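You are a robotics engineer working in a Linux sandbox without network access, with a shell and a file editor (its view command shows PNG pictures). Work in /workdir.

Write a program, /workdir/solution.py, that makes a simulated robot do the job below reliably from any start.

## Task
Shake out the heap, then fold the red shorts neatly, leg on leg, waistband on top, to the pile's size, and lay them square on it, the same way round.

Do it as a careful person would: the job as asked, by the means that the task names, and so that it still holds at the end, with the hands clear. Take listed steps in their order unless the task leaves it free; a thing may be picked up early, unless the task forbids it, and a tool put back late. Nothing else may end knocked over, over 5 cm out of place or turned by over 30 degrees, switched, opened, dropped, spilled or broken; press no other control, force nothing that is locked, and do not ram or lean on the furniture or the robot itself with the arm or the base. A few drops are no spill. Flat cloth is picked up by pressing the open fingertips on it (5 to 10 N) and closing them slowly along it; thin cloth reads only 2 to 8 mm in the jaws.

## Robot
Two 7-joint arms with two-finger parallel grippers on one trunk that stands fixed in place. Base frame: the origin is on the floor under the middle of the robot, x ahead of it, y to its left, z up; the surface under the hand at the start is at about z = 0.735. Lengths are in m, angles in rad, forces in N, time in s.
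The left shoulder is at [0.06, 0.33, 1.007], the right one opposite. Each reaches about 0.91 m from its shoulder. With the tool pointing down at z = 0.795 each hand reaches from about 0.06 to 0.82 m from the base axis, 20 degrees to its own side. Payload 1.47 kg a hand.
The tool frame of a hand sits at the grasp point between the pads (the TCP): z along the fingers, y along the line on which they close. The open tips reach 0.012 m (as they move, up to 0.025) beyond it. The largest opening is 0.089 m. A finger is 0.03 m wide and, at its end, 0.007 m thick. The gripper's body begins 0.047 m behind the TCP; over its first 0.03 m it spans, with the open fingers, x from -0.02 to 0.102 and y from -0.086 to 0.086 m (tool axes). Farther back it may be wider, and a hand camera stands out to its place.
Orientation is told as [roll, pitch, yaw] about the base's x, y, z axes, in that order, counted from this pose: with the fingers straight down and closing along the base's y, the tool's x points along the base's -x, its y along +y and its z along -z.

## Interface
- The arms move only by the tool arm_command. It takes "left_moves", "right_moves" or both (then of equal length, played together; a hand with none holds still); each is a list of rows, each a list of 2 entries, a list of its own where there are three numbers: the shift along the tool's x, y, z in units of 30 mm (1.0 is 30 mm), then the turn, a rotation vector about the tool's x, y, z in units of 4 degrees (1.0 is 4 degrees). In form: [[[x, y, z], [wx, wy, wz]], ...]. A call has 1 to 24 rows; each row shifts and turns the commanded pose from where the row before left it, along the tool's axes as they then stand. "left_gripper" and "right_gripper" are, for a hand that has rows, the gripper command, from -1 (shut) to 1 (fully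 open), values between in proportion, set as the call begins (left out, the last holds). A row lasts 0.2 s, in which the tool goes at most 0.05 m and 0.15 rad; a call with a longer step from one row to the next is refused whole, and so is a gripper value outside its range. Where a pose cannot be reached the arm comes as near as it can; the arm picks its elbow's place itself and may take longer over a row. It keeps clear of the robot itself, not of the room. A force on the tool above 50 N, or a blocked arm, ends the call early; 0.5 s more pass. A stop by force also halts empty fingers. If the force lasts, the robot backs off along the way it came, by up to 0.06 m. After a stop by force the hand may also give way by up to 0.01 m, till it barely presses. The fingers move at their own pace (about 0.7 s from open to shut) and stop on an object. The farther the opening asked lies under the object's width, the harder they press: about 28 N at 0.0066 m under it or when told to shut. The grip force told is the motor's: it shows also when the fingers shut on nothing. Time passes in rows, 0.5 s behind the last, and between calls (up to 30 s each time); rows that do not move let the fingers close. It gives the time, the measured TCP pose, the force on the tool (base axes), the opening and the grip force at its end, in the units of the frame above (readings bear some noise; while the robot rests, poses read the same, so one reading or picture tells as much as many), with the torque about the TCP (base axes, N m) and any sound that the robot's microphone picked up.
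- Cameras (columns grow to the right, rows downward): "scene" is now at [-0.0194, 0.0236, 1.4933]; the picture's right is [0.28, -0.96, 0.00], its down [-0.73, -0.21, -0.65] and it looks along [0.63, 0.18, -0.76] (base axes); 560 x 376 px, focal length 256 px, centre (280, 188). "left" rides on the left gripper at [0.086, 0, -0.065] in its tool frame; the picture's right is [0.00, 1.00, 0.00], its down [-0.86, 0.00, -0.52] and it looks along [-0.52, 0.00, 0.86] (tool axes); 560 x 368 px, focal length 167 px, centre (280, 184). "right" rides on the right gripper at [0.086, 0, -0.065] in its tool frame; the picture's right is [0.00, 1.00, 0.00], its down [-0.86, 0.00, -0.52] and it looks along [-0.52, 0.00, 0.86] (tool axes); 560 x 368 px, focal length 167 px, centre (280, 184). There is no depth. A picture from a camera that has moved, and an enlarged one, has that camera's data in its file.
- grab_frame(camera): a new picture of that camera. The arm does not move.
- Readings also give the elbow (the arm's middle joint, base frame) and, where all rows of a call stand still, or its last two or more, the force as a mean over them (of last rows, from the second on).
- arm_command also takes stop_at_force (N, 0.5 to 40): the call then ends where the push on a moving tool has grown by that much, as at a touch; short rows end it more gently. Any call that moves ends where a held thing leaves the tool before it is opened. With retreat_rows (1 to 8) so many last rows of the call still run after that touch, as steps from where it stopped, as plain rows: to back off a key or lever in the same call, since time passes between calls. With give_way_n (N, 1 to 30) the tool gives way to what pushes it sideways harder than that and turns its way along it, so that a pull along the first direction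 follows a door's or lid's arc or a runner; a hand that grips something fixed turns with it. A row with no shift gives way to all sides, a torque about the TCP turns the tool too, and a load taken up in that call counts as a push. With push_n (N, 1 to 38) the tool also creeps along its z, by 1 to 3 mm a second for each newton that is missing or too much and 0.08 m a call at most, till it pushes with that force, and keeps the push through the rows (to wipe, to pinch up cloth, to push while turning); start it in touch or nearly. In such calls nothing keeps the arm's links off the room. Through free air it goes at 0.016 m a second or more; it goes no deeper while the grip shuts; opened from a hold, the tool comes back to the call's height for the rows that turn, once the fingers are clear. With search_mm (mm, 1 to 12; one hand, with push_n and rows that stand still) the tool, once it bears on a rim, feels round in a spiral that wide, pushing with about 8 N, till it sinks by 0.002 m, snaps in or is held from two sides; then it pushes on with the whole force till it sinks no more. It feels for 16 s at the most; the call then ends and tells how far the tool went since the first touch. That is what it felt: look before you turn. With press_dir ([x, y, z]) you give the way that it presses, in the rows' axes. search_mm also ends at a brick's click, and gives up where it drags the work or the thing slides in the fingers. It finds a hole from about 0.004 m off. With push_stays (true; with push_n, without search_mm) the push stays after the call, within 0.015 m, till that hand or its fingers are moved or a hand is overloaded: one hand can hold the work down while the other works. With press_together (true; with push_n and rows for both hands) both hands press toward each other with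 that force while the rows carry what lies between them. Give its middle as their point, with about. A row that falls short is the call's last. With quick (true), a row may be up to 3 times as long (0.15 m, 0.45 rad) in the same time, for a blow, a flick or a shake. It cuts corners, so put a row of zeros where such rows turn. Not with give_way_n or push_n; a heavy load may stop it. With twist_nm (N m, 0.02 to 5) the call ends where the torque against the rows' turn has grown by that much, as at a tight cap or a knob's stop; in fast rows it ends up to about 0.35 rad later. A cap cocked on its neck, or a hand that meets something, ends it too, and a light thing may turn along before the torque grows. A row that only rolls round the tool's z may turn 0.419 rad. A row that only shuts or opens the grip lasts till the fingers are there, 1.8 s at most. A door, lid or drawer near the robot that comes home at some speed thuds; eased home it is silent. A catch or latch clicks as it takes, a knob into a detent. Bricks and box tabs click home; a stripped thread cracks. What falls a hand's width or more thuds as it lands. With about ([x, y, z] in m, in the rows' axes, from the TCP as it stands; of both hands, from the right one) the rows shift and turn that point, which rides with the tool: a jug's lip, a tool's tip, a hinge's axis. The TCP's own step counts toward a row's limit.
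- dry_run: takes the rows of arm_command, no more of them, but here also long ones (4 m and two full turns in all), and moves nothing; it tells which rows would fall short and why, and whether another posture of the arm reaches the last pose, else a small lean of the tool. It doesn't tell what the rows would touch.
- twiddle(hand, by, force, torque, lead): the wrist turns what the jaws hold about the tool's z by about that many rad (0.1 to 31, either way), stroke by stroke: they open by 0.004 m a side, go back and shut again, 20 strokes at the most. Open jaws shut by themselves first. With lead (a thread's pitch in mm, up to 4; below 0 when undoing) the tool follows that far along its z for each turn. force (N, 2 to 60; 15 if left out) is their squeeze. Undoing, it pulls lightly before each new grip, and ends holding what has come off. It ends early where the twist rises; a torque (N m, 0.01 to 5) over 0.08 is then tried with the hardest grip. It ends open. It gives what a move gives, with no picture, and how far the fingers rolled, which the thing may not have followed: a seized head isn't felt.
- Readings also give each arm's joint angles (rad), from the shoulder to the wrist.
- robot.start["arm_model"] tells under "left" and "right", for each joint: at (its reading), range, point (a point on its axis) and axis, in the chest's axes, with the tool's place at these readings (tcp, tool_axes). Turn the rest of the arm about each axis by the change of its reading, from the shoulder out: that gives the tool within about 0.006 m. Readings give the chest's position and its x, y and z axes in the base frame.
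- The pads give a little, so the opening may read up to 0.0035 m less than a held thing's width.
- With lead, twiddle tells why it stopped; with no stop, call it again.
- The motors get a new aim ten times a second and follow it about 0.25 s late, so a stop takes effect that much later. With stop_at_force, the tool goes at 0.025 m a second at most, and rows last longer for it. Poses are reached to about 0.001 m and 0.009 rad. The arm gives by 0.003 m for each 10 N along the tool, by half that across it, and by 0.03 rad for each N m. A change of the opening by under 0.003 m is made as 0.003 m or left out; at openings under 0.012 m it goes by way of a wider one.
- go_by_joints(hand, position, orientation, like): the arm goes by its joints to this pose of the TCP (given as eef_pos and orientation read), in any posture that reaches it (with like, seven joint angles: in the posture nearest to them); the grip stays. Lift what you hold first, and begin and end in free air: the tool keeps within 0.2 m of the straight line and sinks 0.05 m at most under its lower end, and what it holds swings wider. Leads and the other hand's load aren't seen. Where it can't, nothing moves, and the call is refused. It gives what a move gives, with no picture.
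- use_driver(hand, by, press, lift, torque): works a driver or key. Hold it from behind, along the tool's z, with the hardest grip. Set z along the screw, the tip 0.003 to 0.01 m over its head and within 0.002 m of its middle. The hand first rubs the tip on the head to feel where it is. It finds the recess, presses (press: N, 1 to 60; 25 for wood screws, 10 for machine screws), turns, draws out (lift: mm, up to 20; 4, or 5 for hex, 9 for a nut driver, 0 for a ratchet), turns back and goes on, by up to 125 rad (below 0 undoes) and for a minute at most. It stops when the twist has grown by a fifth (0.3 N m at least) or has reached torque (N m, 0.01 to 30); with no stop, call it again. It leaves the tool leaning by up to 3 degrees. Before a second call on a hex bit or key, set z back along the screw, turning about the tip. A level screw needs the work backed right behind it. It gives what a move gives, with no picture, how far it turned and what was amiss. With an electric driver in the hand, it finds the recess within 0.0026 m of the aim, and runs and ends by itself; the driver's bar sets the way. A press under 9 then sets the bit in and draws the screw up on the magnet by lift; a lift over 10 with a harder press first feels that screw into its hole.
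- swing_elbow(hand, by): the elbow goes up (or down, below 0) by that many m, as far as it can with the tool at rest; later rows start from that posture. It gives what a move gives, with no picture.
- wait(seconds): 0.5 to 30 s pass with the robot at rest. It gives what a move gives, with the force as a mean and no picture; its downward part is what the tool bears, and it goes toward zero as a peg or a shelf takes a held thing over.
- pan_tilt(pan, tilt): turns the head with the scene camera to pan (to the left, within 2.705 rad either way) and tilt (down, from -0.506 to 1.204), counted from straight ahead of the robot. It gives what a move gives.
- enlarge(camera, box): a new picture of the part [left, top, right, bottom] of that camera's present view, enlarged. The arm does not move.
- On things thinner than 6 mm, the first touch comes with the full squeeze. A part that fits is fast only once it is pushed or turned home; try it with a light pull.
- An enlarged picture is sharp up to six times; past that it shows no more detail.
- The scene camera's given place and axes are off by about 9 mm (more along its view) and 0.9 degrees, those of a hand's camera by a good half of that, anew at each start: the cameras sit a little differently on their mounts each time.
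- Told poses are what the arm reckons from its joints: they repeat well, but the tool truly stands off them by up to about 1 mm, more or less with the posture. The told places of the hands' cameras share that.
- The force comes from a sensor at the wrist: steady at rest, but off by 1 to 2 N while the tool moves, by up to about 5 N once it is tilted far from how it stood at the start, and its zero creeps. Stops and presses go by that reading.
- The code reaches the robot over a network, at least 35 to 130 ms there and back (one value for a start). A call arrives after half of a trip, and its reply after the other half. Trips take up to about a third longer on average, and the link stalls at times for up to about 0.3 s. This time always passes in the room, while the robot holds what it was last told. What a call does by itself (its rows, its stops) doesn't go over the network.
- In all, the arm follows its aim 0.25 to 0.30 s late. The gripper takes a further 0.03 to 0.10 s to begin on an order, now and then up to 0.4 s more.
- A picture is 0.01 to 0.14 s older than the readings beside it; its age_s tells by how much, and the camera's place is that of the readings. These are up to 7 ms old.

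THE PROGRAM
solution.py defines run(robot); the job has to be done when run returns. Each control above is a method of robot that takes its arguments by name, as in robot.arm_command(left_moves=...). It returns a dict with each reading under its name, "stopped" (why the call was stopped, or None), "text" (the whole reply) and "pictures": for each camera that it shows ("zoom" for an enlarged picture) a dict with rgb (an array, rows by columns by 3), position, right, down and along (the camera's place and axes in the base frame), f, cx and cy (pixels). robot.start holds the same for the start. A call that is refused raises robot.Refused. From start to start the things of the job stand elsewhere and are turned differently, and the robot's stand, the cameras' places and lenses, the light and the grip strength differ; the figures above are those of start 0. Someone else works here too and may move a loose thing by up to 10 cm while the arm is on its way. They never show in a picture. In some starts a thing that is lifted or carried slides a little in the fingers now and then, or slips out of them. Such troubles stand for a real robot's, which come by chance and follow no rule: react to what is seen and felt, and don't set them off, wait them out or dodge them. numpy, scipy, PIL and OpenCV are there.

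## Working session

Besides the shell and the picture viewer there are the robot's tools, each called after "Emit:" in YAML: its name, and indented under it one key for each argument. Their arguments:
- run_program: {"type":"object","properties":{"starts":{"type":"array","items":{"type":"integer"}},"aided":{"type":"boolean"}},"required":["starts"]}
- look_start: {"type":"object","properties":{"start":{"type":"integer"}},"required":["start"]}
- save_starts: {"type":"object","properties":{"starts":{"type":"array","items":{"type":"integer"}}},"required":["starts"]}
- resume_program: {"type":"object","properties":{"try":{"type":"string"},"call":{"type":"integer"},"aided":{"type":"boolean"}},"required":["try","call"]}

Start 0 reads:
t: 0.0
left_eef_pos: [0.3547, 0.1649, 1.0949]
left_orientation: [0.0, 0.0, 0.0]
left_wrist_force: [0.0, 0.0, 0.0]
left_torque: [0.0, 0.0, 0.0]
left_opening: 0.0889
left_grip_force: 0.1
left_joint angles: [0.923, -0.499, -0.305, 2.117, -0.143, 1.503, -2.48]
left_elbow: [0.0141, 0.4159, 1.2881]
right_eef_pos: [0.43, -0.1709, 1.0281]
right_orientation: [0.0, -0.002, 0.002]
right_wrist_force: [0.0, 0.0, 0.0]
right_torque: [0.0, 0.0, 0.0]
right_opening: 0.0889
right_grip_force: 0.0
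right_joint angles: [1.438, -0.431, -0.869, 2.119, -0.337, 1.323, -2.44]
right_elbow: [0.0881, -0.426, 1.2868]
chest position: [0.0001, 0.0002, 1.007]
chest axes: [[1.0, 0.0004, 0.0], [-0.0004, 1.0, 0.0], [0.0, 0.0, 1.0]]
head pan, tilt: [0.278, 0.862]
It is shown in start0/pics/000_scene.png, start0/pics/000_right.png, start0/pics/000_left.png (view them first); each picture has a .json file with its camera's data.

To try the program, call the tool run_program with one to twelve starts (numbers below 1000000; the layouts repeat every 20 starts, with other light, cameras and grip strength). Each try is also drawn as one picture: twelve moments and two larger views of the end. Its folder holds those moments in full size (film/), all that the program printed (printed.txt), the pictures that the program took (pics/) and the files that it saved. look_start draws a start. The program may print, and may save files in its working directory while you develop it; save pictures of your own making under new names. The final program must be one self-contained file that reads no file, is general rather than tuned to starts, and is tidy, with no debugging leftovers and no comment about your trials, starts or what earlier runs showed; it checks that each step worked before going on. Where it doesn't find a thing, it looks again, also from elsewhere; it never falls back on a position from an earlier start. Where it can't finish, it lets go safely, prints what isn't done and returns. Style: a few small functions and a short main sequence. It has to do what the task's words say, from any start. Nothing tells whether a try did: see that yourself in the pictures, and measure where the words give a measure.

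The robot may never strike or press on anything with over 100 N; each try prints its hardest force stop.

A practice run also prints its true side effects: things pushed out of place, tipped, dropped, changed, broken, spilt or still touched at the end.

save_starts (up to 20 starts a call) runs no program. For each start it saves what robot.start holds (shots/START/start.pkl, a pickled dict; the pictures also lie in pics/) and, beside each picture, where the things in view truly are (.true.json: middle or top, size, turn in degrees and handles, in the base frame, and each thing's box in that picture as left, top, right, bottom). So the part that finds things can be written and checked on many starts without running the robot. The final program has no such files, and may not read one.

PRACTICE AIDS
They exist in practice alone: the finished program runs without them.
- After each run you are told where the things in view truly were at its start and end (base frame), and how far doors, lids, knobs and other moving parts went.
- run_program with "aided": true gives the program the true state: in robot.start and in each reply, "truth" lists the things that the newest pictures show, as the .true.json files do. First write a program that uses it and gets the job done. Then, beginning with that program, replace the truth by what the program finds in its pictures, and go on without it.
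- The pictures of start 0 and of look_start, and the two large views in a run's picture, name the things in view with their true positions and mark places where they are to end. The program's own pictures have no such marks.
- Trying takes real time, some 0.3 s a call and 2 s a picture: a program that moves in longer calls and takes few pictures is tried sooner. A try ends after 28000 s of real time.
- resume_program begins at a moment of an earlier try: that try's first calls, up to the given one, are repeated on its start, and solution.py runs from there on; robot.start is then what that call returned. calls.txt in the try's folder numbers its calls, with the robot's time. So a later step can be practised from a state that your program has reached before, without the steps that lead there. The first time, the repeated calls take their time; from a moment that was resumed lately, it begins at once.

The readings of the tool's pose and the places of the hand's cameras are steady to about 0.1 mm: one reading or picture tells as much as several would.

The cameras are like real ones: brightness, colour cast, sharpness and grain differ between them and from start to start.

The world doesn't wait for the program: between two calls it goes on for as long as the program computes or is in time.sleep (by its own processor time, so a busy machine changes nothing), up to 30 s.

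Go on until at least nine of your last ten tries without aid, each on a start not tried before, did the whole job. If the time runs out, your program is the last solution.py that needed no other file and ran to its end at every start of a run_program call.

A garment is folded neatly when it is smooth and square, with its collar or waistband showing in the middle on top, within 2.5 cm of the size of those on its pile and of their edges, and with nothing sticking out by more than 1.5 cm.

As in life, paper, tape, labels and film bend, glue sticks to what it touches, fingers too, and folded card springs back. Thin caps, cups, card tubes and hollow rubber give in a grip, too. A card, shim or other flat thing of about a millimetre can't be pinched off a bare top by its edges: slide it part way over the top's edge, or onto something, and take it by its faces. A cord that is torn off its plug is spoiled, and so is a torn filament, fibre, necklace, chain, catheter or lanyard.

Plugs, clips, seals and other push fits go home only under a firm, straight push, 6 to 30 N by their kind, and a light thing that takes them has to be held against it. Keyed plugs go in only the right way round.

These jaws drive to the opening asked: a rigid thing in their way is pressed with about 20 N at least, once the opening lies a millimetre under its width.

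```bash
cd /workdir; ls -laR . | head -50; cat start0/pics/*.json; nproc; free -g; python3 -c "import sys; print(sys.version)"; pip list 2>/dev/null
```

```text
.:
total 16
drwxr-xr-x  4 agent agent 4096 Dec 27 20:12 .
drwxr-xr-x 22 root  root  4096 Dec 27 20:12 ..
drwxr-xr-x  2 agent agent 4096 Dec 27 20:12 pics
drwxr-xr-x  3 agent agent 4096 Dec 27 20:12 start0

./pics:
total 8
drwxr-xr-x 2 agent agent 4096 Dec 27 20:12 .
drwxr-xr-x 4 agent agent 4096 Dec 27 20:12 ..

./start0:
total 12
drwxr-xr-x 3 agent agent 4096 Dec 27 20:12 .
drwxr-xr-x 4 agent agent 4096 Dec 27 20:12 ..
drwxr-xr-x 2 agent agent 4096 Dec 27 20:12 pics

./start0/pics:
total 848
drwxr-xr-x 2 agent agent   4096 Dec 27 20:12 .
drwxr-xr-x 3 agent agent   4096 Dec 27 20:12 ..
-rw-r--r-- 1 agent agent    195 Jan  1  1970 000_left.json
-rw-r--r-- 1 agent agent 235087 Jan  1  1970 000_left.png
-rw-r--r-- 1 agent agent    193 Jan  1  1970 000_right.json
-rw-r--r-- 1 agent agent 288903 Jan  1  1970 000_right.png
-rw-r--r-- 1 agent agent    196 Jan  1  1970 000_scene.json
-rw-r--r-- 1 agent agent 317429 Jan  1  1970 000_scene.png
{"position": [0.2676, 0.1656, 1.1598], "right": [0.0009, 1.0, 0.0012], "down": [0.8565, -0.0014, 0.5162], "along": [0.5162, 0.0005, -0.8565], "f": 167.1, "cx": 280.0, "cy": 184.0, "age_s": 0.018}{"position": [0.3439, -0.1714, 1.0935], "right": [-0.0011, 1.0, 0.0017], "down": [0.8554, 0.0, 0.5179], "along": [0.5179, 0.0021, -0.8554], "f": 167.1, "cx": 280.0, "cy": 184.0, "age_s": 0.029}{"position": [-0.0194, 0.0236, 1.4933], "right": [0.275, -0.9615, 0.0], "down": [-0.7298, -0.2087, -0.651], "along": [0.6259, 0.179, -0.7591], "f": 256.2, "cx": 280.0, "cy": 188.0, "age_s": 0.027}2
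               total        used        free      shared  buff/cache   available
Mem:               3           0           3           0           0           3
Swap:              0           0           0
3.13.15 (main, Aug  5 2026, 12:25:43) [GCC 15.3.0]
```

View /workdir/start0/pics/000_scene.png

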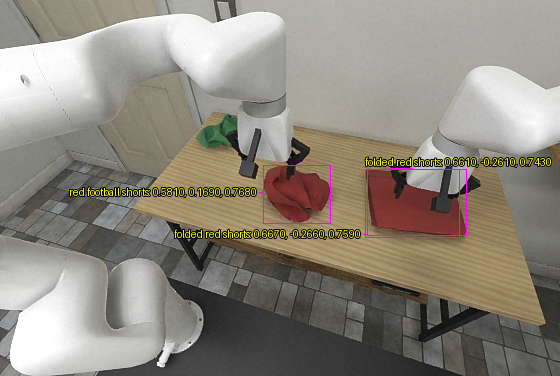

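View /workdir/start0/pics/000_left.png

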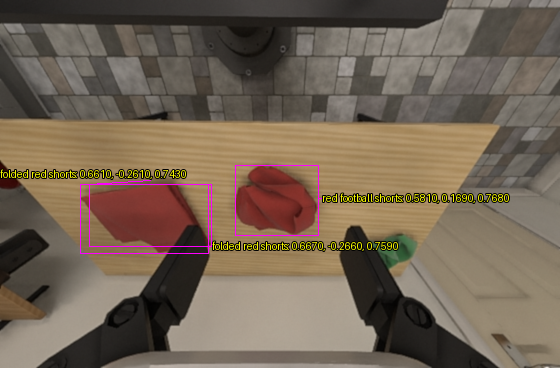

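View /workdir/start0/pics/000_right.png

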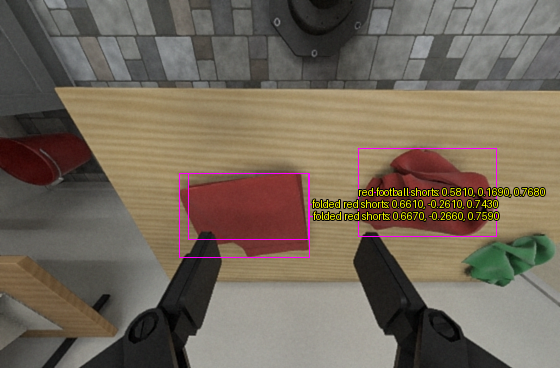

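Emit:
save_starts:
  starts: [0,1,2,3,4,5,6,7,8,9,10,11,12,13,14,15,16,17,18,19]

```text
shots/0: start.pkl, pics/000_scene.true.json, pics/000_right.true.json, pics/000_left.true.json
shots/1: start.pkl, pics/000_scene.true.json, pics/000_right.true.json, pics/000_left.true.json
shots/2: start.pkl, pics/000_scene.true.json, pics/000_right.true.json, pics/000_left.true.json
shots/3: start.pkl, pics/000_scene.true.json, pics/000_right.true.json, pics/000_left.true.json
shots/4: start.pkl, pics/000_scene.true.json, pics/000_right.true.json, pics/000_left.true.json
shots/5: start.pkl, pics/000_scene.true.json, pics/000_right.true.json, pics/000_left.true.json
shots/6: start.pkl, pics/000_scene.true.json, pics/000_right.true.json, pics/000_left.true.json
shots/7: start.pkl, pics/000_scene.true.json, pics/000_right.true.json, pics/000_left.true.json
shots/8: start.pkl, pics/000_scene.true.json, pics/000_right.true.json, pics/000_left.true.json
shots/9: start.pkl, pics/000_scene.true.json, pics/000_right.true.json, pics/000_left.true.json
shots/10: start.pkl, pics/000_scene.true.json, pics/000_right.true.json, pics/000_left.true.json
shots/11: start.pkl, pics/000_scene.true.json, pics/000_right.true.json, pics/000_left.true.json
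shots/12: start.pkl, pics/000_scene.true.json, pics/000_right.true.json, pics/000_left.true.json
shots/13: start.pkl, pics/000_scene.true.json, pics/000_right.true.json, pics/000_left.true.json
shots/14: start.pkl, pics/000_scene.true.json, pics/000_right.true.json, pics/000_left.true.json
shots/15: start.pkl, pics/000_scene.true.json, pics/000_right.true.json, pics/000_left.true.json
shots/16: start.pkl, pics/000_scene.true.json, pics/000_right.true.json, pics/000_left.true.json
shots/17: start.pkl, pics/000_scene.true.json, pics/000_right.true.json, pics/000_left.true.json
shots/18: start.pkl, pics/000_scene.true.json, pics/000_right.true.json, pics/000_left.true.json
shots/19: start.pkl, pics/000_scene.true.json, pics/000_right.true.json, pics/000_left.true.json
```

Emit:
look_start:
  start: 1

```text
t: 0.0
left_eef_pos: [0.4354, 0.1575, 0.9981]
left_orientation: [0.002, 0.002, 0.002]
left_wrist_force: [0.0, 0.0, 0.0]
left_torque: [0.0, 0.0, 0.0]
left_opening: 0.0888
left_grip_force: 0.0
left_joint angles: [0.688, -0.211, -0.236, 2.168, -0.054, 1.182, -2.662]
left_elbow: [0.0588, 0.347, 1.304]
right_eef_pos: [0.4116, -0.2119, 1.0753]
right_orientation: [0.0, 0.0, 0.0]
right_wrist_force: [0.0, 0.0, 0.0]
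right_torque: [0.0, 0.0, 0.0]
right_opening: 0.0888
right_grip_force: 0.0
right_joint angles: [1.379, -0.583, -0.784, 2.075, -0.4, 1.508, -2.431]
right_elbow: [0.072, -0.4649, 1.2721]
chest position: [-0.0001, -0.0, 1.007]
chest axes: [[1.0, 0.0004, 0.0], [-0.0004, 1.0, 0.0], [0.0, 0.0, 1.0]]
head pan, tilt: [0.145, 0.904]
pictures: runs/002_start1/pics/000_scene.png, runs/002_start1/pics/000_right.png, runs/002_start1/pics/000_left.png
```

```bash
cd /workdir; ls shots/0 shots/0/pics; cat shots/0/pics/000_scene.true.json; echo; python3 -c "
import pickle
d=pickle.load(open('shots/0/start.pkl','rb'))
for k,v in d.items():
    if k=='pictures':
        for c,p in v.items(): print(c,{a:(b if a!='rgb' else b.shape) for a,b in p.items()})
    else: print(k,':',v)
"
python3 -c "
import json
for i in range(20):
    t=json.load(open(f'shots/{i}/pics/000_scene.true.json'))
    print(i, json.dumps(t))
"; python3 -c "
import numpy, scipy, cv2, PIL; print(numpy.__version__, scipy.__version__, cv2.__version__, PIL.__version__)"; python3 -c "help('modules')" 2>/dev/null | head -80; which gcc g++ cc
```

```text
shots/0:
pics
start.pkl

shots/0/pics:
000_left.json
000_left.png
000_left.true.json
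000_right.json
000_right.png
000_right.true.json
000_scene.json
000_scene.png
000_scene.true.json
{"time_s": 0.0, "things": [{"name": "red football shorts", "centre": [0.581, 0.169, 0.768], "corners": [[0.462, 0.144, 0.736], [0.58, 0.033, 0.744], [0.701, 0.107, 0.745], [0.618, 0.291, 0.736]], "top_z": 0.855, "own_corners": [[0.53, 0.179, 0.736], [0.535, 0.061, 0.736], [0.644, 0.047, 0.739], [0.671, 0.197, 0.738]], "lies_open": 0.18, "neck": [0.6, 0.092, 0.736], "box": [263, 165, 330, 223]}, {"name": "folded red shorts", "centre": [0.667, -0.266, 0.759], "size": [0.317, 0.278, 0.016], "yaw": -79.0, "tilt": 0, "foot_top_z": [0.751, 0.767], "box": [367, 169, 466, 235]}, {"name": "folded red shorts", "centre": [0.661, -0.261, 0.743], "size": [0.317, 0.278, 0.016], "yaw": -81.0, "tilt": 0, "foot_top_z": [0.732, 0.753], "box": [365, 169, 459, 237]}]}
stopped : None
text : t: 0.0
left_eef_pos: [0.3547, 0.1649, 1.0949]
left_orientation: [0.0, 0.0, 0.0]
left_wrist_force: [0.0, 0.0, 0.0]
left_torque: [0.0, 0.0, 0.0]
left_opening: 0.0889
left_grip_force: 0.1
left_joint angles: [0.923, -0.499, -0.305, 2.117, -0.143, 1.503, -2.48]
left_elbow: [0.0141, 0.4159, 1.2881]
right_eef_pos: [0.43, -0.1709, 1.0281]
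right_orientation: [0.0, -0.002, 0.002]
right_wrist_force: [0.0, 0.0, 0.0]
right_torque: [0.0, 0.0, 0.0]
right_opening: 0.0889
right_grip_force: 0.0
right_joint angles: [1.438, -0.431, -0.869, 2.119, -0.337, 1.323, -2.44]
right_elbow: [0.0881, -0.426, 1.2868]
chest position: [0.0001, 0.0002, 1.007]
chest axes: [[1.0, 0.0004, 0.0], [-0.0004, 1.0, 0.0], [0.0, 0.0, 1.0]]
head pan, tilt: [0.278, 0.862]
t : 0.0
left_eef_pos : [0.3547, 0.1649, 1.0949]
left_orientation : [0.0, 0.0, 0.0]
left_wrist_force : [0.0, 0.0, 0.0]
left_torque : [0.0, 0.0, 0.0]
left_opening : 0.0889
left_grip_force : 0.1
left_joint angles : [0.923, -0.499, -0.305, 2.117, -0.143, 1.503, -2.48]
left_elbow : [0.0141, 0.4159, 1.2881]
right_eef_pos : [0.43, -0.1709, 1.0281]
right_orientation : [0.0, -0.002, 0.002]
right_wrist_force : [0.0, 0.0, 0.0]
right_torque : [0.0, 0.0, 0.0]
right_opening : 0.0889
right_grip_force : 0.0
right_joint angles : [1.438, -0.431, -0.869, 2.119, -0.337, 1.323, -2.44]
right_elbow : [0.0881, -0.426, 1.2868]
chest position : [0.0001, 0.0002, 1.007]
chest axes : [[1.0, 0.0004, 0.0], [-0.0004, 1.0, 0.0], [0.0, 0.0, 1.0]]
head pan, tilt : [0.278, 0.862]
scene {'position': array([-0.0194,  0.0236,  1.4933]), 'right': array([ 0.275 , -0.9615,  0.    ]), 'down': array([-0.7298, -0.2087, -0.651 ]), 'along': array([ 0.6259,  0.179 , -0.7591]), 'f': 256.2, 'cx': 280.0, 'cy': 188.0, 'age_s': 0.027, 'rgb': (376, 560, 3)}
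right {'position': array([ 0.3439, -0.1714,  1.0935]), 'right': array([-0.0011,  1.    ,  0.0017]), 'down': array([0.8554, 0.    , 0.5179]), 'along': array([ 0.5179,  0.0021, -0.8554]), 'f': 167.1, 'cx': 280.0, 'cy': 184.0, 'age_s': 0.029, 'rgb': (368, 560, 3)}
left {'position': array([0.2676, 0.1656, 1.1598]), 'right': array([9.0e-04, 1.0e+00, 1.2e-03]), 'down': array([ 0.8565, -0.0014,  0.5162]), 'along': array([ 5.162e-01,  5.000e-04, -8.565e-01]), 'f': 167.1, 'cx': 280.0, 'cy': 184.0, 'age_s': 0.018, 'rgb': (368, 560, 3)}
arm_model : {'left': {'at': [0.9231, -0.49899, -0.30526, 2.11796, -0.14399, 1.50343, -2.47959], 'range': [[-3.05433, 3.05433], [-2.02458, 2.05949], [-3.05433, 3.05433], [-0.05236, 3.15905], [-3.05433, 3.05433], [-1.65806, 3.10669], [-3.05433, 3.05433]], 'point': [[0.06, 0.33, 0.0], [0.06, 0.33, 0.0], [-0.0246, 0.4418, 0.2573], [0.0145, 0.4163, 0.2812], [0.2948, 0.2116, 0.3348], [0.2948, 0.2116, 0.3348], [0.3547, 0.1648, 0.2378]], 'axis': [[0.0, 0.0, -1.0], [0.7975, 0.6034, 0.0], [0.2887, -0.3816, -0.8781], [0.6014, 0.7859, -0.1438], [-0.7864, 0.614, 0.0671], [0.6154, 0.7882, -0.0007], [0.0002, 0.0007, 1.0]], 'slides': [False, False, False, False, False, False, False], 'tcp': [0.3547, 0.1646, 0.088], 'tool_axes': [[-1.0, 0.0008, 0.0002], [0.0008, 1.0, -0.0007], [-0.0002, -0.0007, -1.0]]}, 'right': {'at': [1.4385, -0.43179, -0.8697, 2.11935, -0.33702, 1.32383, -2.44084], 'range': [[-3.05433, 3.05433], [-2.02458, 2.05949], [-3.05433, 3.05433], [-0.05236, 3.15905], [-3.05433, 3.05433], [-1.65806, 3.10669], [-3.05433, 3.05433]], 'point': [[0.06, -0.33, 0.0], [0.06, -0.33, 0.0], [0.0438, -0.4516, 0.2661], [0.0877, -0.4264, 0.2803], [0.3715, -0.22, 0.2679], [0.3715, -0.22, 0.2679], [0.4298, -0.171, 0.171]], 'axis': [[0.0, 0.0, 1.0], [-0.9913, 0.1318, 0.0],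 [-0.0552, -0.4149, 0.9082], [-0.5479, 0.773, 0.3198], [0.741, 0.6259, -0.2433], [-0.6454, 0.7638, -0.001], [0.0016, 0.0, -1.0]], 'slides': [False, False, False, False, False, False, False], 'tcp': [0.43, -0.171, 0.0212], 'tool_axes': [[-1.0, -0.0008, -0.0016], [-0.0008, 1.0, 0.0], [0.0016, 0.0, -1.0]]}}
0 {"time_s": 0.0, "things": [{"name": "red football shorts", "centre": [0.581, 0.169, 0.768], "corners": [[0.462, 0.144, 0.736], [0.58, 0.033, 0.744], [0.701, 0.107, 0.745], [0.618, 0.291, 0.736]], "top_z": 0.855, "own_corners": [[0.53, 0.179, 0.736], [0.535, 0.061, 0.736], [0.644, 0.047, 0.739], [0.671, 0.197, 0.738]], "lies_open": 0.18, "neck": [0.6, 0.092, 0.736], "box": [263, 165, 330, 223]}, {"name": "folded red shorts", "centre": [0.667, -0.266, 0.759], "size": [0.317, 0.278, 0.016], "yaw": -79.0, "tilt": 0, "foot_top_z": [0.751, 0.767], "box": [367, 169, 466, 235]}, {"name": "folded red shorts", "centre": [0.661, -0.261, 0.743], "size": [0.317, 0.278, 0.016], "yaw": -81.0, "tilt": 0, "foot_top_z": [0.732, 0.753], "box": [365, 169, 459, 237]}]}
1 {"time_s": 0.0, "things": [{"name": "red football shorts", "centre": [0.529, 0.051, 0.768], "corners": [[0.409, 0.113, 0.745], [0.492, -0.071, 0.736], [0.648, 0.077, 0.736], [0.53, 0.187, 0.744]], "top_z": 0.855, "own_corners": [[0.58, 0.042, 0.736], [0.575, 0.159, 0.736], [0.466, 0.173, 0.739], [0.439, 0.024, 0.738]], "lies_open": 0.18, "neck": [0.51, 0.128, 0.736], "box": [255, 173, 324, 223]}, {"name": "folded red shorts", "centre": [0.579, -0.278, 0.759], "size": [0.317, 0.278, 0.016], "yaw": -83.0, "tilt": 0, "foot_top_z": [0.751, 0.767], "box": [335, 169, 426, 230]}, {"name": "folded red shorts", "centre": [0.572, -0.276, 0.743], "size": [0.317, 0.278, 0.016], "yaw": -86.0, "tilt": 0, "foot_top_z": [0.732, 0.753], "box":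 [334, 170, 419, 232]}]}
2 {"time_s": 0.0, "things": [{"name": "red football shorts", "centre": [0.481, 0.219, 0.768], "corners": [[0.362, 0.194, 0.736], [0.48, 0.083, 0.744], [0.601, 0.157, 0.745], [0.518, 0.341, 0.736]], "top_z": 0.855, "own_corners": [[0.43, 0.229, 0.736], [0.435, 0.111, 0.736], [0.544, 0.097, 0.739], [0.571, 0.246, 0.738]], "lies_open": 0.18, "neck": [0.5, 0.142, 0.736], "box": [264, 165, 332, 224]}, {"name": "folded red shorts", "centre": [0.451, -0.158, 0.759], "size": [0.317, 0.278, 0.016], "yaw": -86.0, "tilt": 0, "foot_top_z": [0.751, 0.767], "box": [341, 191, 446, 291]}, {"name": "folded red shorts", "centre": [0.444, -0.158, 0.743], "size": [0.317, 0.278, 0.016], "yaw": -88.0, "tilt": 0, "foot_top_z": [0.732, 0.753], "box": [337, 193, 430, 291]}]}
3 {"time_s": 0.0, "things": [{"name": "red football shorts", "centre": [0.529, 0.051, 0.768], "corners": [[0.409, 0.113, 0.745], [0.492, -0.071, 0.736], [0.648, 0.076, 0.736], [0.53, 0.187, 0.744]], "top_z": 0.855, "own_corners": [[0.58, 0.041, 0.736], [0.575, 0.159, 0.736], [0.466, 0.173, 0.739], [0.439, 0.024, 0.738]], "lies_open": 0.18, "neck": [0.51, 0.128, 0.736], "box": [215, 194, 294, 258]}, {"name": "folded red shorts", "centre": [0.543, -0.327, 0.759], "size": [0.317, 0.278, 0.016], "yaw": -110.0, "tilt": 0, "foot_top_z": [0.751, 0.767], "box": [315, 178, 414, 258]}, {"name": "folded red shorts", "centre": [0.548, -0.313, 0.743], "size": [0.317, 0.278, 0.016], "yaw": -113.0, "tilt": 0, "foot_top_z": [0.732, 0.753], "box": [312, 188, 400, 259]}]}
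4 {"time_s": 0.0, "things": [{"name": "red football shorts", "centre": [0.531, 0.019, 0.768], "corners": [[0.412, -0.006, 0.736], [0.53, -0.117, 0.744], [0.651, -0.043, 0.745], [0.568, 0.141, 0.736]], "top_z": 0.855, "own_corners": [[0.48, 0.029, 0.736], [0.485, -0.089, 0.736], [0.594, -0.103, 0.739], [0.621, 0.046, 0.738]], "lies_open": 0.18, "neck": [0.55, -0.058, 0.736], "box": [222, 167, 296, 224]}, {"name": "folded red shorts", "centre": [0.609, -0.428, 0.759], "size": [0.317, 0.278, 0.016], "yaw": -99.0, "tilt": 0, "foot_top_z": [0.751, 0.767], "box": [331, 137, 420, 195]}]}
5 {"time_s": 0.0, "things": [{"name": "red football shorts", "centre": [0.581, 0.069, 0.768], "corners": [[0.462, 0.044, 0.736], [0.58, -0.067, 0.744], [0.701, 0.007, 0.745], [0.618, 0.191, 0.736]], "top_z": 0.855, "own_corners": [[0.53, 0.079, 0.736], [0.535, -0.039, 0.736], [0.644, -0.053, 0.739], [0.671, 0.097, 0.738]], "lies_open": 0.18, "neck": [0.6, -0.008, 0.736], "box": [229, 167, 292, 216]}, {"name": "folded red shorts", "centre": [0.607, -0.381, 0.759], "size": [0.317, 0.278, 0.016], "yaw": -93.0, "tilt": 0, "foot_top_z": [0.751, 0.767], "box": [327, 157, 411, 210]}, {"name": "folded red shorts", "centre": [0.599, -0.379, 0.743], "size": [0.317, 0.278, 0.016], "yaw": -95.0, "tilt": 0, "foot_top_z": [0.732, 0.753], "box": [326, 158, 405, 212]}]}
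6 {"time_s": 0.0, "things": [{"name": "red football shorts", "centre": [0.581, 0.219, 0.768], "corners": [[0.462, 0.194, 0.736], [0.58, 0.083, 0.744], [0.701, 0.157, 0.745], [0.618, 0.341, 0.736]], "top_z": 0.855, "own_corners": [[0.53, 0.229, 0.736], [0.535, 0.111, 0.736], [0.644, 0.097, 0.739], [0.671, 0.247, 0.738]], "lies_open": 0.18, "neck": [0.6, 0.142, 0.736], "box": [243, 169, 310, 225]}, {"name": "folded red shorts", "centre": [0.581, -0.174, 0.759], "size": [0.317, 0.278, 0.016], "yaw": -74.0, "tilt": 0, "foot_top_z": [0.751, 0.767], "box": [329, 187, 430, 251]}, {"name": "folded red shorts", "centre": [0.572, -0.167, 0.743], "size": [0.317, 0.278, 0.016], "yaw": -76.0, "tilt": 0, "foot_top_z": [0.732, 0.753], "box": [328, 188, 424, 252]}]}
7 {"time_s": 0.0, "things": [{"name": "red football shorts", "centre": [0.431, 0.019, 0.768], "corners": [[0.312, -0.006, 0.736], [0.43, -0.117, 0.744], [0.551, -0.043, 0.745], [0.468, 0.141, 0.736]], "top_z": 0.855, "own_corners": [[0.38, 0.029, 0.736], [0.385, -0.089, 0.736], [0.494, -0.103, 0.739], [0.521, 0.046, 0.738]], "lies_open": 0.18, "neck": [0.45, -0.058, 0.736], "box": [225, 159, 289, 211]}, {"name": "folded red shorts", "centre": [0.463, -0.397, 0.759], "size": [0.317, 0.278, 0.016], "yaw": -99.0, "tilt": 0, "foot_top_z": [0.751, 0.767], "box": [315, 139, 393, 194]}, {"name": "folded red shorts", "centre": [0.458, -0.388, 0.743], "size": [0.317, 0.278, 0.016], "yaw": -101.0, "tilt": 0, "foot_top_z": [0.732, 0.753], "box": [314, 140, 387, 195]}]}
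8 {"time_s": 0.0, "things": [{"name": "red football shorts", "centre": [0.529, 0.151, 0.768], "corners": [[0.409, 0.213, 0.745], [0.492, 0.029, 0.736], [0.648, 0.176, 0.736], [0.53, 0.287, 0.744]], "top_z": 0.855, "own_corners": [[0.58, 0.141, 0.736], [0.575, 0.259, 0.736], [0.466, 0.273, 0.739], [0.439, 0.124, 0.738]], "lies_open": 0.18, "neck": [0.51, 0.228, 0.736], "box": [233, 166, 311, 221]}, {"name": "folded red shorts", "centre": [0.591, -0.164, 0.759], "size": [0.317, 0.278, 0.016], "yaw": -86.0, "tilt": 0, "foot_top_z": [0.751, 0.767], "box": [324, 159, 418, 234]}, {"name": "folded red shorts", "centre": [0.584, -0.163, 0.743], "size": [0.317, 0.278, 0.016], "yaw": -89.0, "tilt": 0, "foot_top_z": [0.732, 0.753], "box": [320, 165, 411, 236]}]}
9 {"time_s": 0.0, "things": [{"name": "red football shorts", "centre": [0.529, 0.151, 0.768], "corners": [[0.409, 0.213, 0.745], [0.492, 0.029, 0.736], [0.648, 0.176, 0.736], [0.53, 0.287, 0.744]], "top_z": 0.855, "own_corners": [[0.58, 0.141, 0.736], [0.575, 0.259, 0.736], [0.466, 0.273, 0.739], [0.439, 0.124, 0.738]], "lies_open": 0.18, "neck": [0.51, 0.228, 0.736], "box": [265, 164, 326, 209]}, {"name": "folded red shorts", "centre": [0.498, -0.283, 0.759], "size": [0.317, 0.278, 0.016], "yaw": -92.0, "tilt": 0, "foot_top_z": [0.751, 0.767], "box": [361, 183, 452, 268]}, {"name": "folded red shorts", "centre": [0.489, -0.282, 0.743], "size": [0.317, 0.278, 0.016], "yaw": -94.0, "tilt": 0, "foot_top_z": [0.732, 0.753], "box": [357, 186, 440, 268]}]}
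10 {"time_s": 0.0, "things": [{"name": "red football shorts", "centre": [0.581, 0.019, 0.768], "corners": [[0.462, -0.006, 0.736], [0.58, -0.117, 0.744], [0.701, -0.043, 0.745], [0.618, 0.141, 0.736]], "top_z": 0.855, "own_corners": [[0.53, 0.029, 0.736], [0.535, -0.089, 0.736], [0.644, -0.103, 0.739], [0.671, 0.047, 0.738]], "lies_open": 0.18, "neck": [0.6, -0.058, 0.736], "box": [238, 172, 293, 215]}, {"name": "folded red shorts", "centre": [0.664, -0.326, 0.759], "size": [0.317, 0.278, 0.016], "yaw": -97.0, "tilt": 0, "foot_top_z": [0.751, 0.767], "box": [301, 154, 366, 197]}, {"name": "folded red shorts", "centre": [0.657, -0.319, 0.743], "size": [0.317, 0.278, 0.016], "yaw": -99.0, "tilt": 0, "foot_top_z": [0.732, 0.753], "box": [300, 157, 362, 199]}]}
11 {"time_s": 0.0, "things": [{"name": "red football shorts", "centre": [0.531, 0.119, 0.768], "corners": [[0.412, 0.094, 0.736], [0.53, -0.017, 0.744], [0.651, 0.057, 0.745], [0.568, 0.241, 0.736]], "top_z": 0.855, "own_corners": [[0.48, 0.129, 0.736], [0.485, 0.011, 0.736], [0.594, -0.003, 0.739], [0.621, 0.146, 0.738]], "lies_open": 0.18, "neck": [0.55, 0.042, 0.736], "box": [273, 164, 339, 221]}, {"name": "folded red shorts", "centre": [0.62, -0.32, 0.759], "size": [0.317, 0.278, 0.016], "yaw": -111.0, "tilt": 0, "foot_top_z": [0.751, 0.767], "box": [369, 157, 471, 243]}, {"name": "folded red shorts", "centre": [0.626, -0.306, 0.743], "size": [0.317, 0.278, 0.016], "yaw": -114.0, "tilt": 0, "foot_top_z": [0.732, 0.753], "box": [366, 164, 443, 243]}]}
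12 {"time_s": 0.0, "things": [{"name": "red football shorts", "centre": [0.529, 0.051, 0.768], "corners": [[0.409, 0.113, 0.745], [0.492, -0.071, 0.736], [0.648, 0.077, 0.736], [0.53, 0.187, 0.744]], "top_z": 0.855, "own_corners": [[0.58, 0.042, 0.736], [0.575, 0.159, 0.736], [0.466, 0.173, 0.739], [0.439, 0.024, 0.738]], "lies_open": 0.18, "neck": [0.51, 0.128, 0.736], "box": [267, 162, 346, 218]}, {"name": "folded red shorts", "centre": [0.592, -0.368, 0.759], "size": [0.317, 0.278, 0.016], "yaw": -70.0, "tilt": 0, "foot_top_z": [0.751, 0.767], "box": [380, 161, 503, 235]}, {"name": "folded red shorts", "centre": [0.58, -0.358, 0.743], "size": [0.317, 0.278, 0.016], "yaw": -73.0, "tilt": 0, "foot_top_z": [0.732, 0.753], "box": [378, 167, 496, 234]}]}
13 {"time_s": 0.0, "things": [{"name": "red football shorts", "centre": [0.529, 0.051, 0.768], "corners": [[0.409, 0.113, 0.745], [0.492, -0.071, 0.736], [0.648, 0.077, 0.736], [0.53, 0.187, 0.744]], "top_z": 0.855, "own_corners": [[0.58, 0.042, 0.736], [0.575, 0.159, 0.736], [0.466, 0.173, 0.739], [0.439, 0.024, 0.738]], "lies_open": 0.18, "neck": [0.51, 0.128, 0.736], "box": [258, 161, 338, 218]}, {"name": "folded red shorts", "centre": [0.552, -0.335, 0.759], "size": [0.317, 0.278, 0.016], "yaw": -69.0, "tilt": 0, "foot_top_z": [0.751, 0.767], "box": [362, 166, 485, 244]}, {"name": "folded red shorts", "centre": [0.539, -0.325, 0.743], "size": [0.317, 0.278, 0.016], "yaw": -72.0, "tilt": 0, "foot_top_z": [0.732, 0.753], "box": [359, 173, 478, 244]}]}
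14 {"time_s": 0.0, "things": [{"name": "red football shorts", "centre": [0.529, 0.051, 0.768], "corners": [[0.409, 0.113, 0.745], [0.492, -0.071, 0.736], [0.648, 0.077, 0.736], [0.53, 0.187, 0.744]], "top_z": 0.855, "own_corners": [[0.58, 0.042, 0.736], [0.575, 0.159, 0.736], [0.466, 0.173, 0.739], [0.439, 0.024, 0.738]], "lies_open": 0.18, "neck": [0.51, 0.128, 0.736], "box": [235, 170, 309, 228]}, {"name": "folded red shorts", "centre": [0.626, -0.384, 0.759], "size": [0.317, 0.278, 0.016], "yaw": -88.0, "tilt": 0, "foot_top_z": [0.751, 0.767], "box": [344, 152, 439, 208]}, {"name": "folded red shorts", "centre": [0.619, -0.385, 0.743], "size": [0.317, 0.278, 0.016], "yaw": -90.0, "tilt": 0, "foot_top_z": [0.732, 0.753], "box": [343, 153, 433, 210]}]}
15 {"time_s": 0.0, "things": [{"name": "red football shorts", "centre": [0.529, 0.051, 0.768], "corners": [[0.409, 0.113, 0.745], [0.492, -0.071, 0.736], [0.648, 0.077, 0.736], [0.53, 0.187, 0.744]], "top_z": 0.855, "own_corners": [[0.58, 0.042, 0.736], [0.575, 0.159, 0.736], [0.466, 0.173, 0.739], [0.439, 0.024, 0.738]], "lies_open": 0.18, "neck": [0.51, 0.128, 0.736], "box": [229, 168, 305, 227]}, {"name": "folded red shorts", "centre": [0.621, -0.307, 0.759], "size": [0.317, 0.278, 0.016], "yaw": -99.0, "tilt": 0, "foot_top_z": [0.751, 0.767], "box": [324, 144, 413, 212]}, {"name": "folded red shorts", "centre": [0.617, -0.299, 0.743], "size": [0.317, 0.278, 0.016], "yaw": -102.0, "tilt": 0, "foot_top_z": [0.732, 0.753], "box": [321, 149, 405, 214]}]}
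16 {"time_s": 0.0, "things": [{"name": "red football shorts", "centre": [0.529, 0.151, 0.768], "corners": [[0.409, 0.213, 0.745], [0.492, 0.029, 0.736], [0.648, 0.177, 0.736], [0.53, 0.287, 0.744]], "top_z": 0.855, "own_corners": [[0.58, 0.142, 0.736], [0.575, 0.259, 0.736], [0.466, 0.273, 0.739], [0.439, 0.124, 0.738]], "lies_open": 0.18, "neck": [0.51, 0.228, 0.736], "box": [236, 170, 300, 215]}, {"name": "folded red shorts", "centre": [0.552, -0.176, 0.759], "size": [0.317, 0.278, 0.016], "yaw": -92.0, "tilt": 0, "foot_top_z": [0.751, 0.767], "box": [310, 168, 392, 236]}, {"name": "folded red shorts", "centre": [0.544, -0.174, 0.743], "size": [0.317, 0.278, 0.016], "yaw": -95.0, "tilt": 0, "foot_top_z": [0.732, 0.753], "box": [307, 175, 383, 237]}]}
17 {"time_s": 0.0, "things": [{"name": "red football shorts", "centre": [0.581, 0.169, 0.768], "corners": [[0.462, 0.144, 0.736], [0.58, 0.033, 0.744], [0.701, 0.107, 0.745], [0.618, 0.291, 0.736]], "top_z": 0.855, "own_corners": [[0.53, 0.179, 0.736], [0.535, 0.061, 0.736], [0.644, 0.047, 0.739], [0.671, 0.197, 0.738]], "lies_open": 0.18, "neck": [0.6, 0.092, 0.736], "box": [259, 161, 334, 225]}, {"name": "folded red shorts", "centre": [0.63, -0.277, 0.759], "size": [0.317, 0.278, 0.016], "yaw": -74.0, "tilt": 0, "foot_top_z": [0.751, 0.767], "box": [374, 176, 490, 250]}, {"name": "folded red shorts", "centre": [0.622, -0.269, 0.743], "size": [0.317, 0.278, 0.016], "yaw": -77.0, "tilt": 0, "foot_top_z": [0.732, 0.753], "box": [373, 177, 483, 252]}]}
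18 {"time_s": 0.0, "things": [{"name": "red football shorts", "centre": [0.531, 0.119, 0.768], "corners": [[0.412, 0.094, 0.736], [0.53, -0.017, 0.744], [0.651, 0.057, 0.745], [0.568, 0.241, 0.736]], "top_z": 0.855, "own_corners": [[0.48, 0.129, 0.736], [0.485, 0.011, 0.736], [0.594, -0.003, 0.739], [0.621, 0.146, 0.738]], "lies_open": 0.18, "neck": [0.55, 0.042, 0.736], "box": [254, 173, 319, 227]}, {"name": "folded red shorts", "centre": [0.621, -0.339, 0.759], "size": [0.317, 0.278, 0.016], "yaw": -85.0, "tilt": 0, "foot_top_z": [0.751, 0.767], "box": [358, 166, 448, 228]}, {"name": "folded red shorts", "centre": [0.614, -0.338, 0.743], "size": [0.317, 0.278, 0.016], "yaw": -88.0, "tilt": 0, "foot_top_z": [0.732, 0.753], "box": [357, 167, 441, 230]}]}
19 {"time_s": 0.0, "things": [{"name": "red football shorts", "centre": [0.531, 0.119, 0.768], "corners": [[0.412, 0.094, 0.736], [0.53, -0.017, 0.744], [0.651, 0.057, 0.745], [0.568, 0.241, 0.736]], "top_z": 0.855, "own_corners": [[0.48, 0.129, 0.736], [0.485, 0.011, 0.736], [0.594, -0.003, 0.739], [0.621, 0.146, 0.738]], "lies_open": 0.18, "neck": [0.55, 0.042, 0.736], "box": [238, 165, 314, 228]}, {"name": "folded red shorts", "centre": [0.614, -0.271, 0.759], "size": [0.317, 0.278, 0.016], "yaw": -88.0, "tilt": 0, "foot_top_z": [0.751, 0.767], "box": [342, 152, 439, 223]}, {"name": "folded red shorts", "centre": [0.607, -0.272, 0.743], "size": [0.317, 0.278, 0.016], "yaw": -91.0, "tilt": 0, "foot_top_z": [0.732, 0.753], "box": [341, 153, 432, 225]}]}
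2.3.5 1.16.1 4.12.0 12.3.0

Please wait a moment while I gather a list of all available modules...

OpenGL              _stat               fcntl               readline
PIL                 _statistics         filecmp             reprlib
__future__          _string             fileinput           resource
__hello__           _strptime           fnmatch             rlcompleter
__phello__          _struct             fractions           robot_link
_abc                _suggestions        fsspec              runpy
_aix_support        _symtable           ftplib              sched
_android_support    _sysconfig          functools           scipy
_apple_support      _sysconfigdata__linux_x86_64-linux-gnu gc                  secrets
_ast                _testbuffer         genericpath         select
_asyncio            _testcapi           getopt              selectors
_bisect             _testclinic         getpass             shelve
_blake2             _testclinic_limited gettext             shlex
_bz2                _testexternalinspection glfw                shutil
_codecs             _testimportmultiple glob                signal
_codecs_cn          _testinternalcapi   graphlib            site
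_codecs_hk          _testlimitedcapi    grp                 smtplib
_codecs_iso2022     _testmultiphase     gzip                socket
_codecs_jp          _testsinglephase    hashlib             socketserver
_codecs_kr          _thread             heapq               sqlite3
_codecs_tw          _threading_local    hmac                sre_compile
_collections        _tokenize           html                sre_constants
_collections_abc    _tracemalloc        http                sre_parse
_colorize           _typing             idlelib             ssl
_compat_pickle      _uuid               imaplib             stat
_compression        _warnings           importlib           statistics
_contextvars        _weakref            importlib_resources string
_csv                _weakrefset         inspect             stringprep
_ctypes             _xxtestfuzz         io                  struct
_ctypes_test        _zoneinfo           ipaddress           subprocess
_curses             abc                 itertools           symtable
_curses_panel       absl                json                sys
_datetime           antigravity         keyword             sysconfig
_dbm                argparse            linecache           syslog
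_decimal            array               locale              tabnanny
_elementtree        ast                 logging             tarfile
_functools          asyncio             lzma                tempfile
_gdbm               atexit              mailbox             termios
_hashlib            base64              marshal             test
_heapq              bdb                 math                textwrap
_imp                binascii            mimetypes           this
_interpchannels     bisect              mmap                threading
_interpqueues       builtins            modulefinder        time
_interpreters       bz2                 mujoco              timeit
_io                 cProfile            multiprocessing     tkinter
_ios_support        calendar            netrc               token
_json               cmath               ntpath              tokenize
_locale             cmd                 nturl2path          tomllib
_lsprof             code                numbers             trace
_lzma               codecs              numpy               traceback
_markupbase         codeop              opcode              tracemalloc
_md5                collections         operator            tty
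_multibytecodec     colorsys            optparse            turtle
_multiprocessing    compileall          os                  turtledemo
_opcode             concurrent          pathlib             types
_opcode_metadata    configparser        pdb                 typing
_operator           contextlib          pickle              typing_extensions
_osx_support        contextvars         pickletools         unicodedata
_pickle             copy                pkgutil             unittest
_posixshmem         copyreg             platform            urllib
_posixsubprocess    csv                 plistlib            uuid
_py_abc             ctypes              poplib              venv
_pydatetime         curses              posix               warnings
_pydecimal          cv2                 posixpath           wave
_pyio               dataclasses         pprint              weakref
_pylong             datetime            profile             webbrowser
_pyrepl             dbm                 pstats              wsgiref
_queue              decimal             pty                 xml
_random             difflib             pwd                 xmlrpc
_sha1               dis                 py_compile          xxlimited
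_sha2               doctest             pyclbr              xxlimited_35
_sha3               email               pydoc               xxsubtype
_signal             encodings           pydoc_data          zipapp
_sitebuiltins       ensurepip           pyexpat             zipfile
_socket             enum                queue               zipimport
_sqlite3            errno               quopri              zipp
_sre                etils               random              zlibwhich: no gcc in (/usr/local/sbin:/usr/local/bin:/usr/sbin:/usr/bin:/sbin:/bin)
which: no g++ in (/usr/local/sbin:/usr/local/bin:/usr/sbin:/usr/bin:/sbin:/bin)
which: no cc in (/usr/local/sbin:/usr/local/bin:/usr/sbin:/usr/bin:/sbin:/bin)
```

View /workdir/runs/002_start1/pics/000_scene.png

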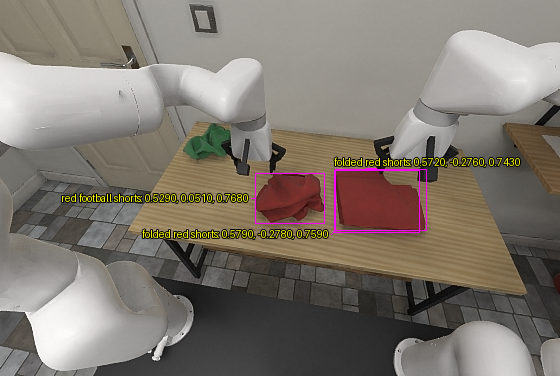

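```bash
cd /workdir; mkdir -p view; cat > mont.py <<'E'
import sys, numpy as np
from PIL import Image, ImageDraw
def mont(ims, cols, out, scale=1.0, labels=None):
    ims=[Image.fromarray(i) if isinstance(i,np.ndarray) else (Image.open(i).convert('RGB') if isinstance(i,str) else i) for i in ims]
    w=int(max(i.width for i in ims)*scale); h=int(max(i.height for i in ims)*scale)
    rows=(len(ims)+cols-1)//cols
    M=Image.new('RGB',(w*cols,h*rows))
    for k,i in enumerate(ims):
        j=i.resize((int(i.width*scale),int(i.height*scale)),Image.LANCZOS)
        if labels: ImageDraw.Draw(j).text((4,4),str(labels[k]),fill=(255,255,0))
        M.paste(j,((k%cols)*w,(k//cols)*h))
    M.save(out)
if __name__=='__main__':
    out=sys.argv[1]; cols=int(sys.argv[2]); sc=float(sys.argv[3]); f=sys.argv[4:]
    mont(f,cols,out,sc,[x.split('/')[-1] for x in f])
E
python3 -c "
import pickle
from mont import mont
ims=[pickle.load(open(f'shots/{i}/start.pkl','rb'))['pictures']['scene']['rgb'] for i in range(20)]
mont(ims,4,'view/all.png',0.8,list(range(20)))
"
```

```text
(no output)
```

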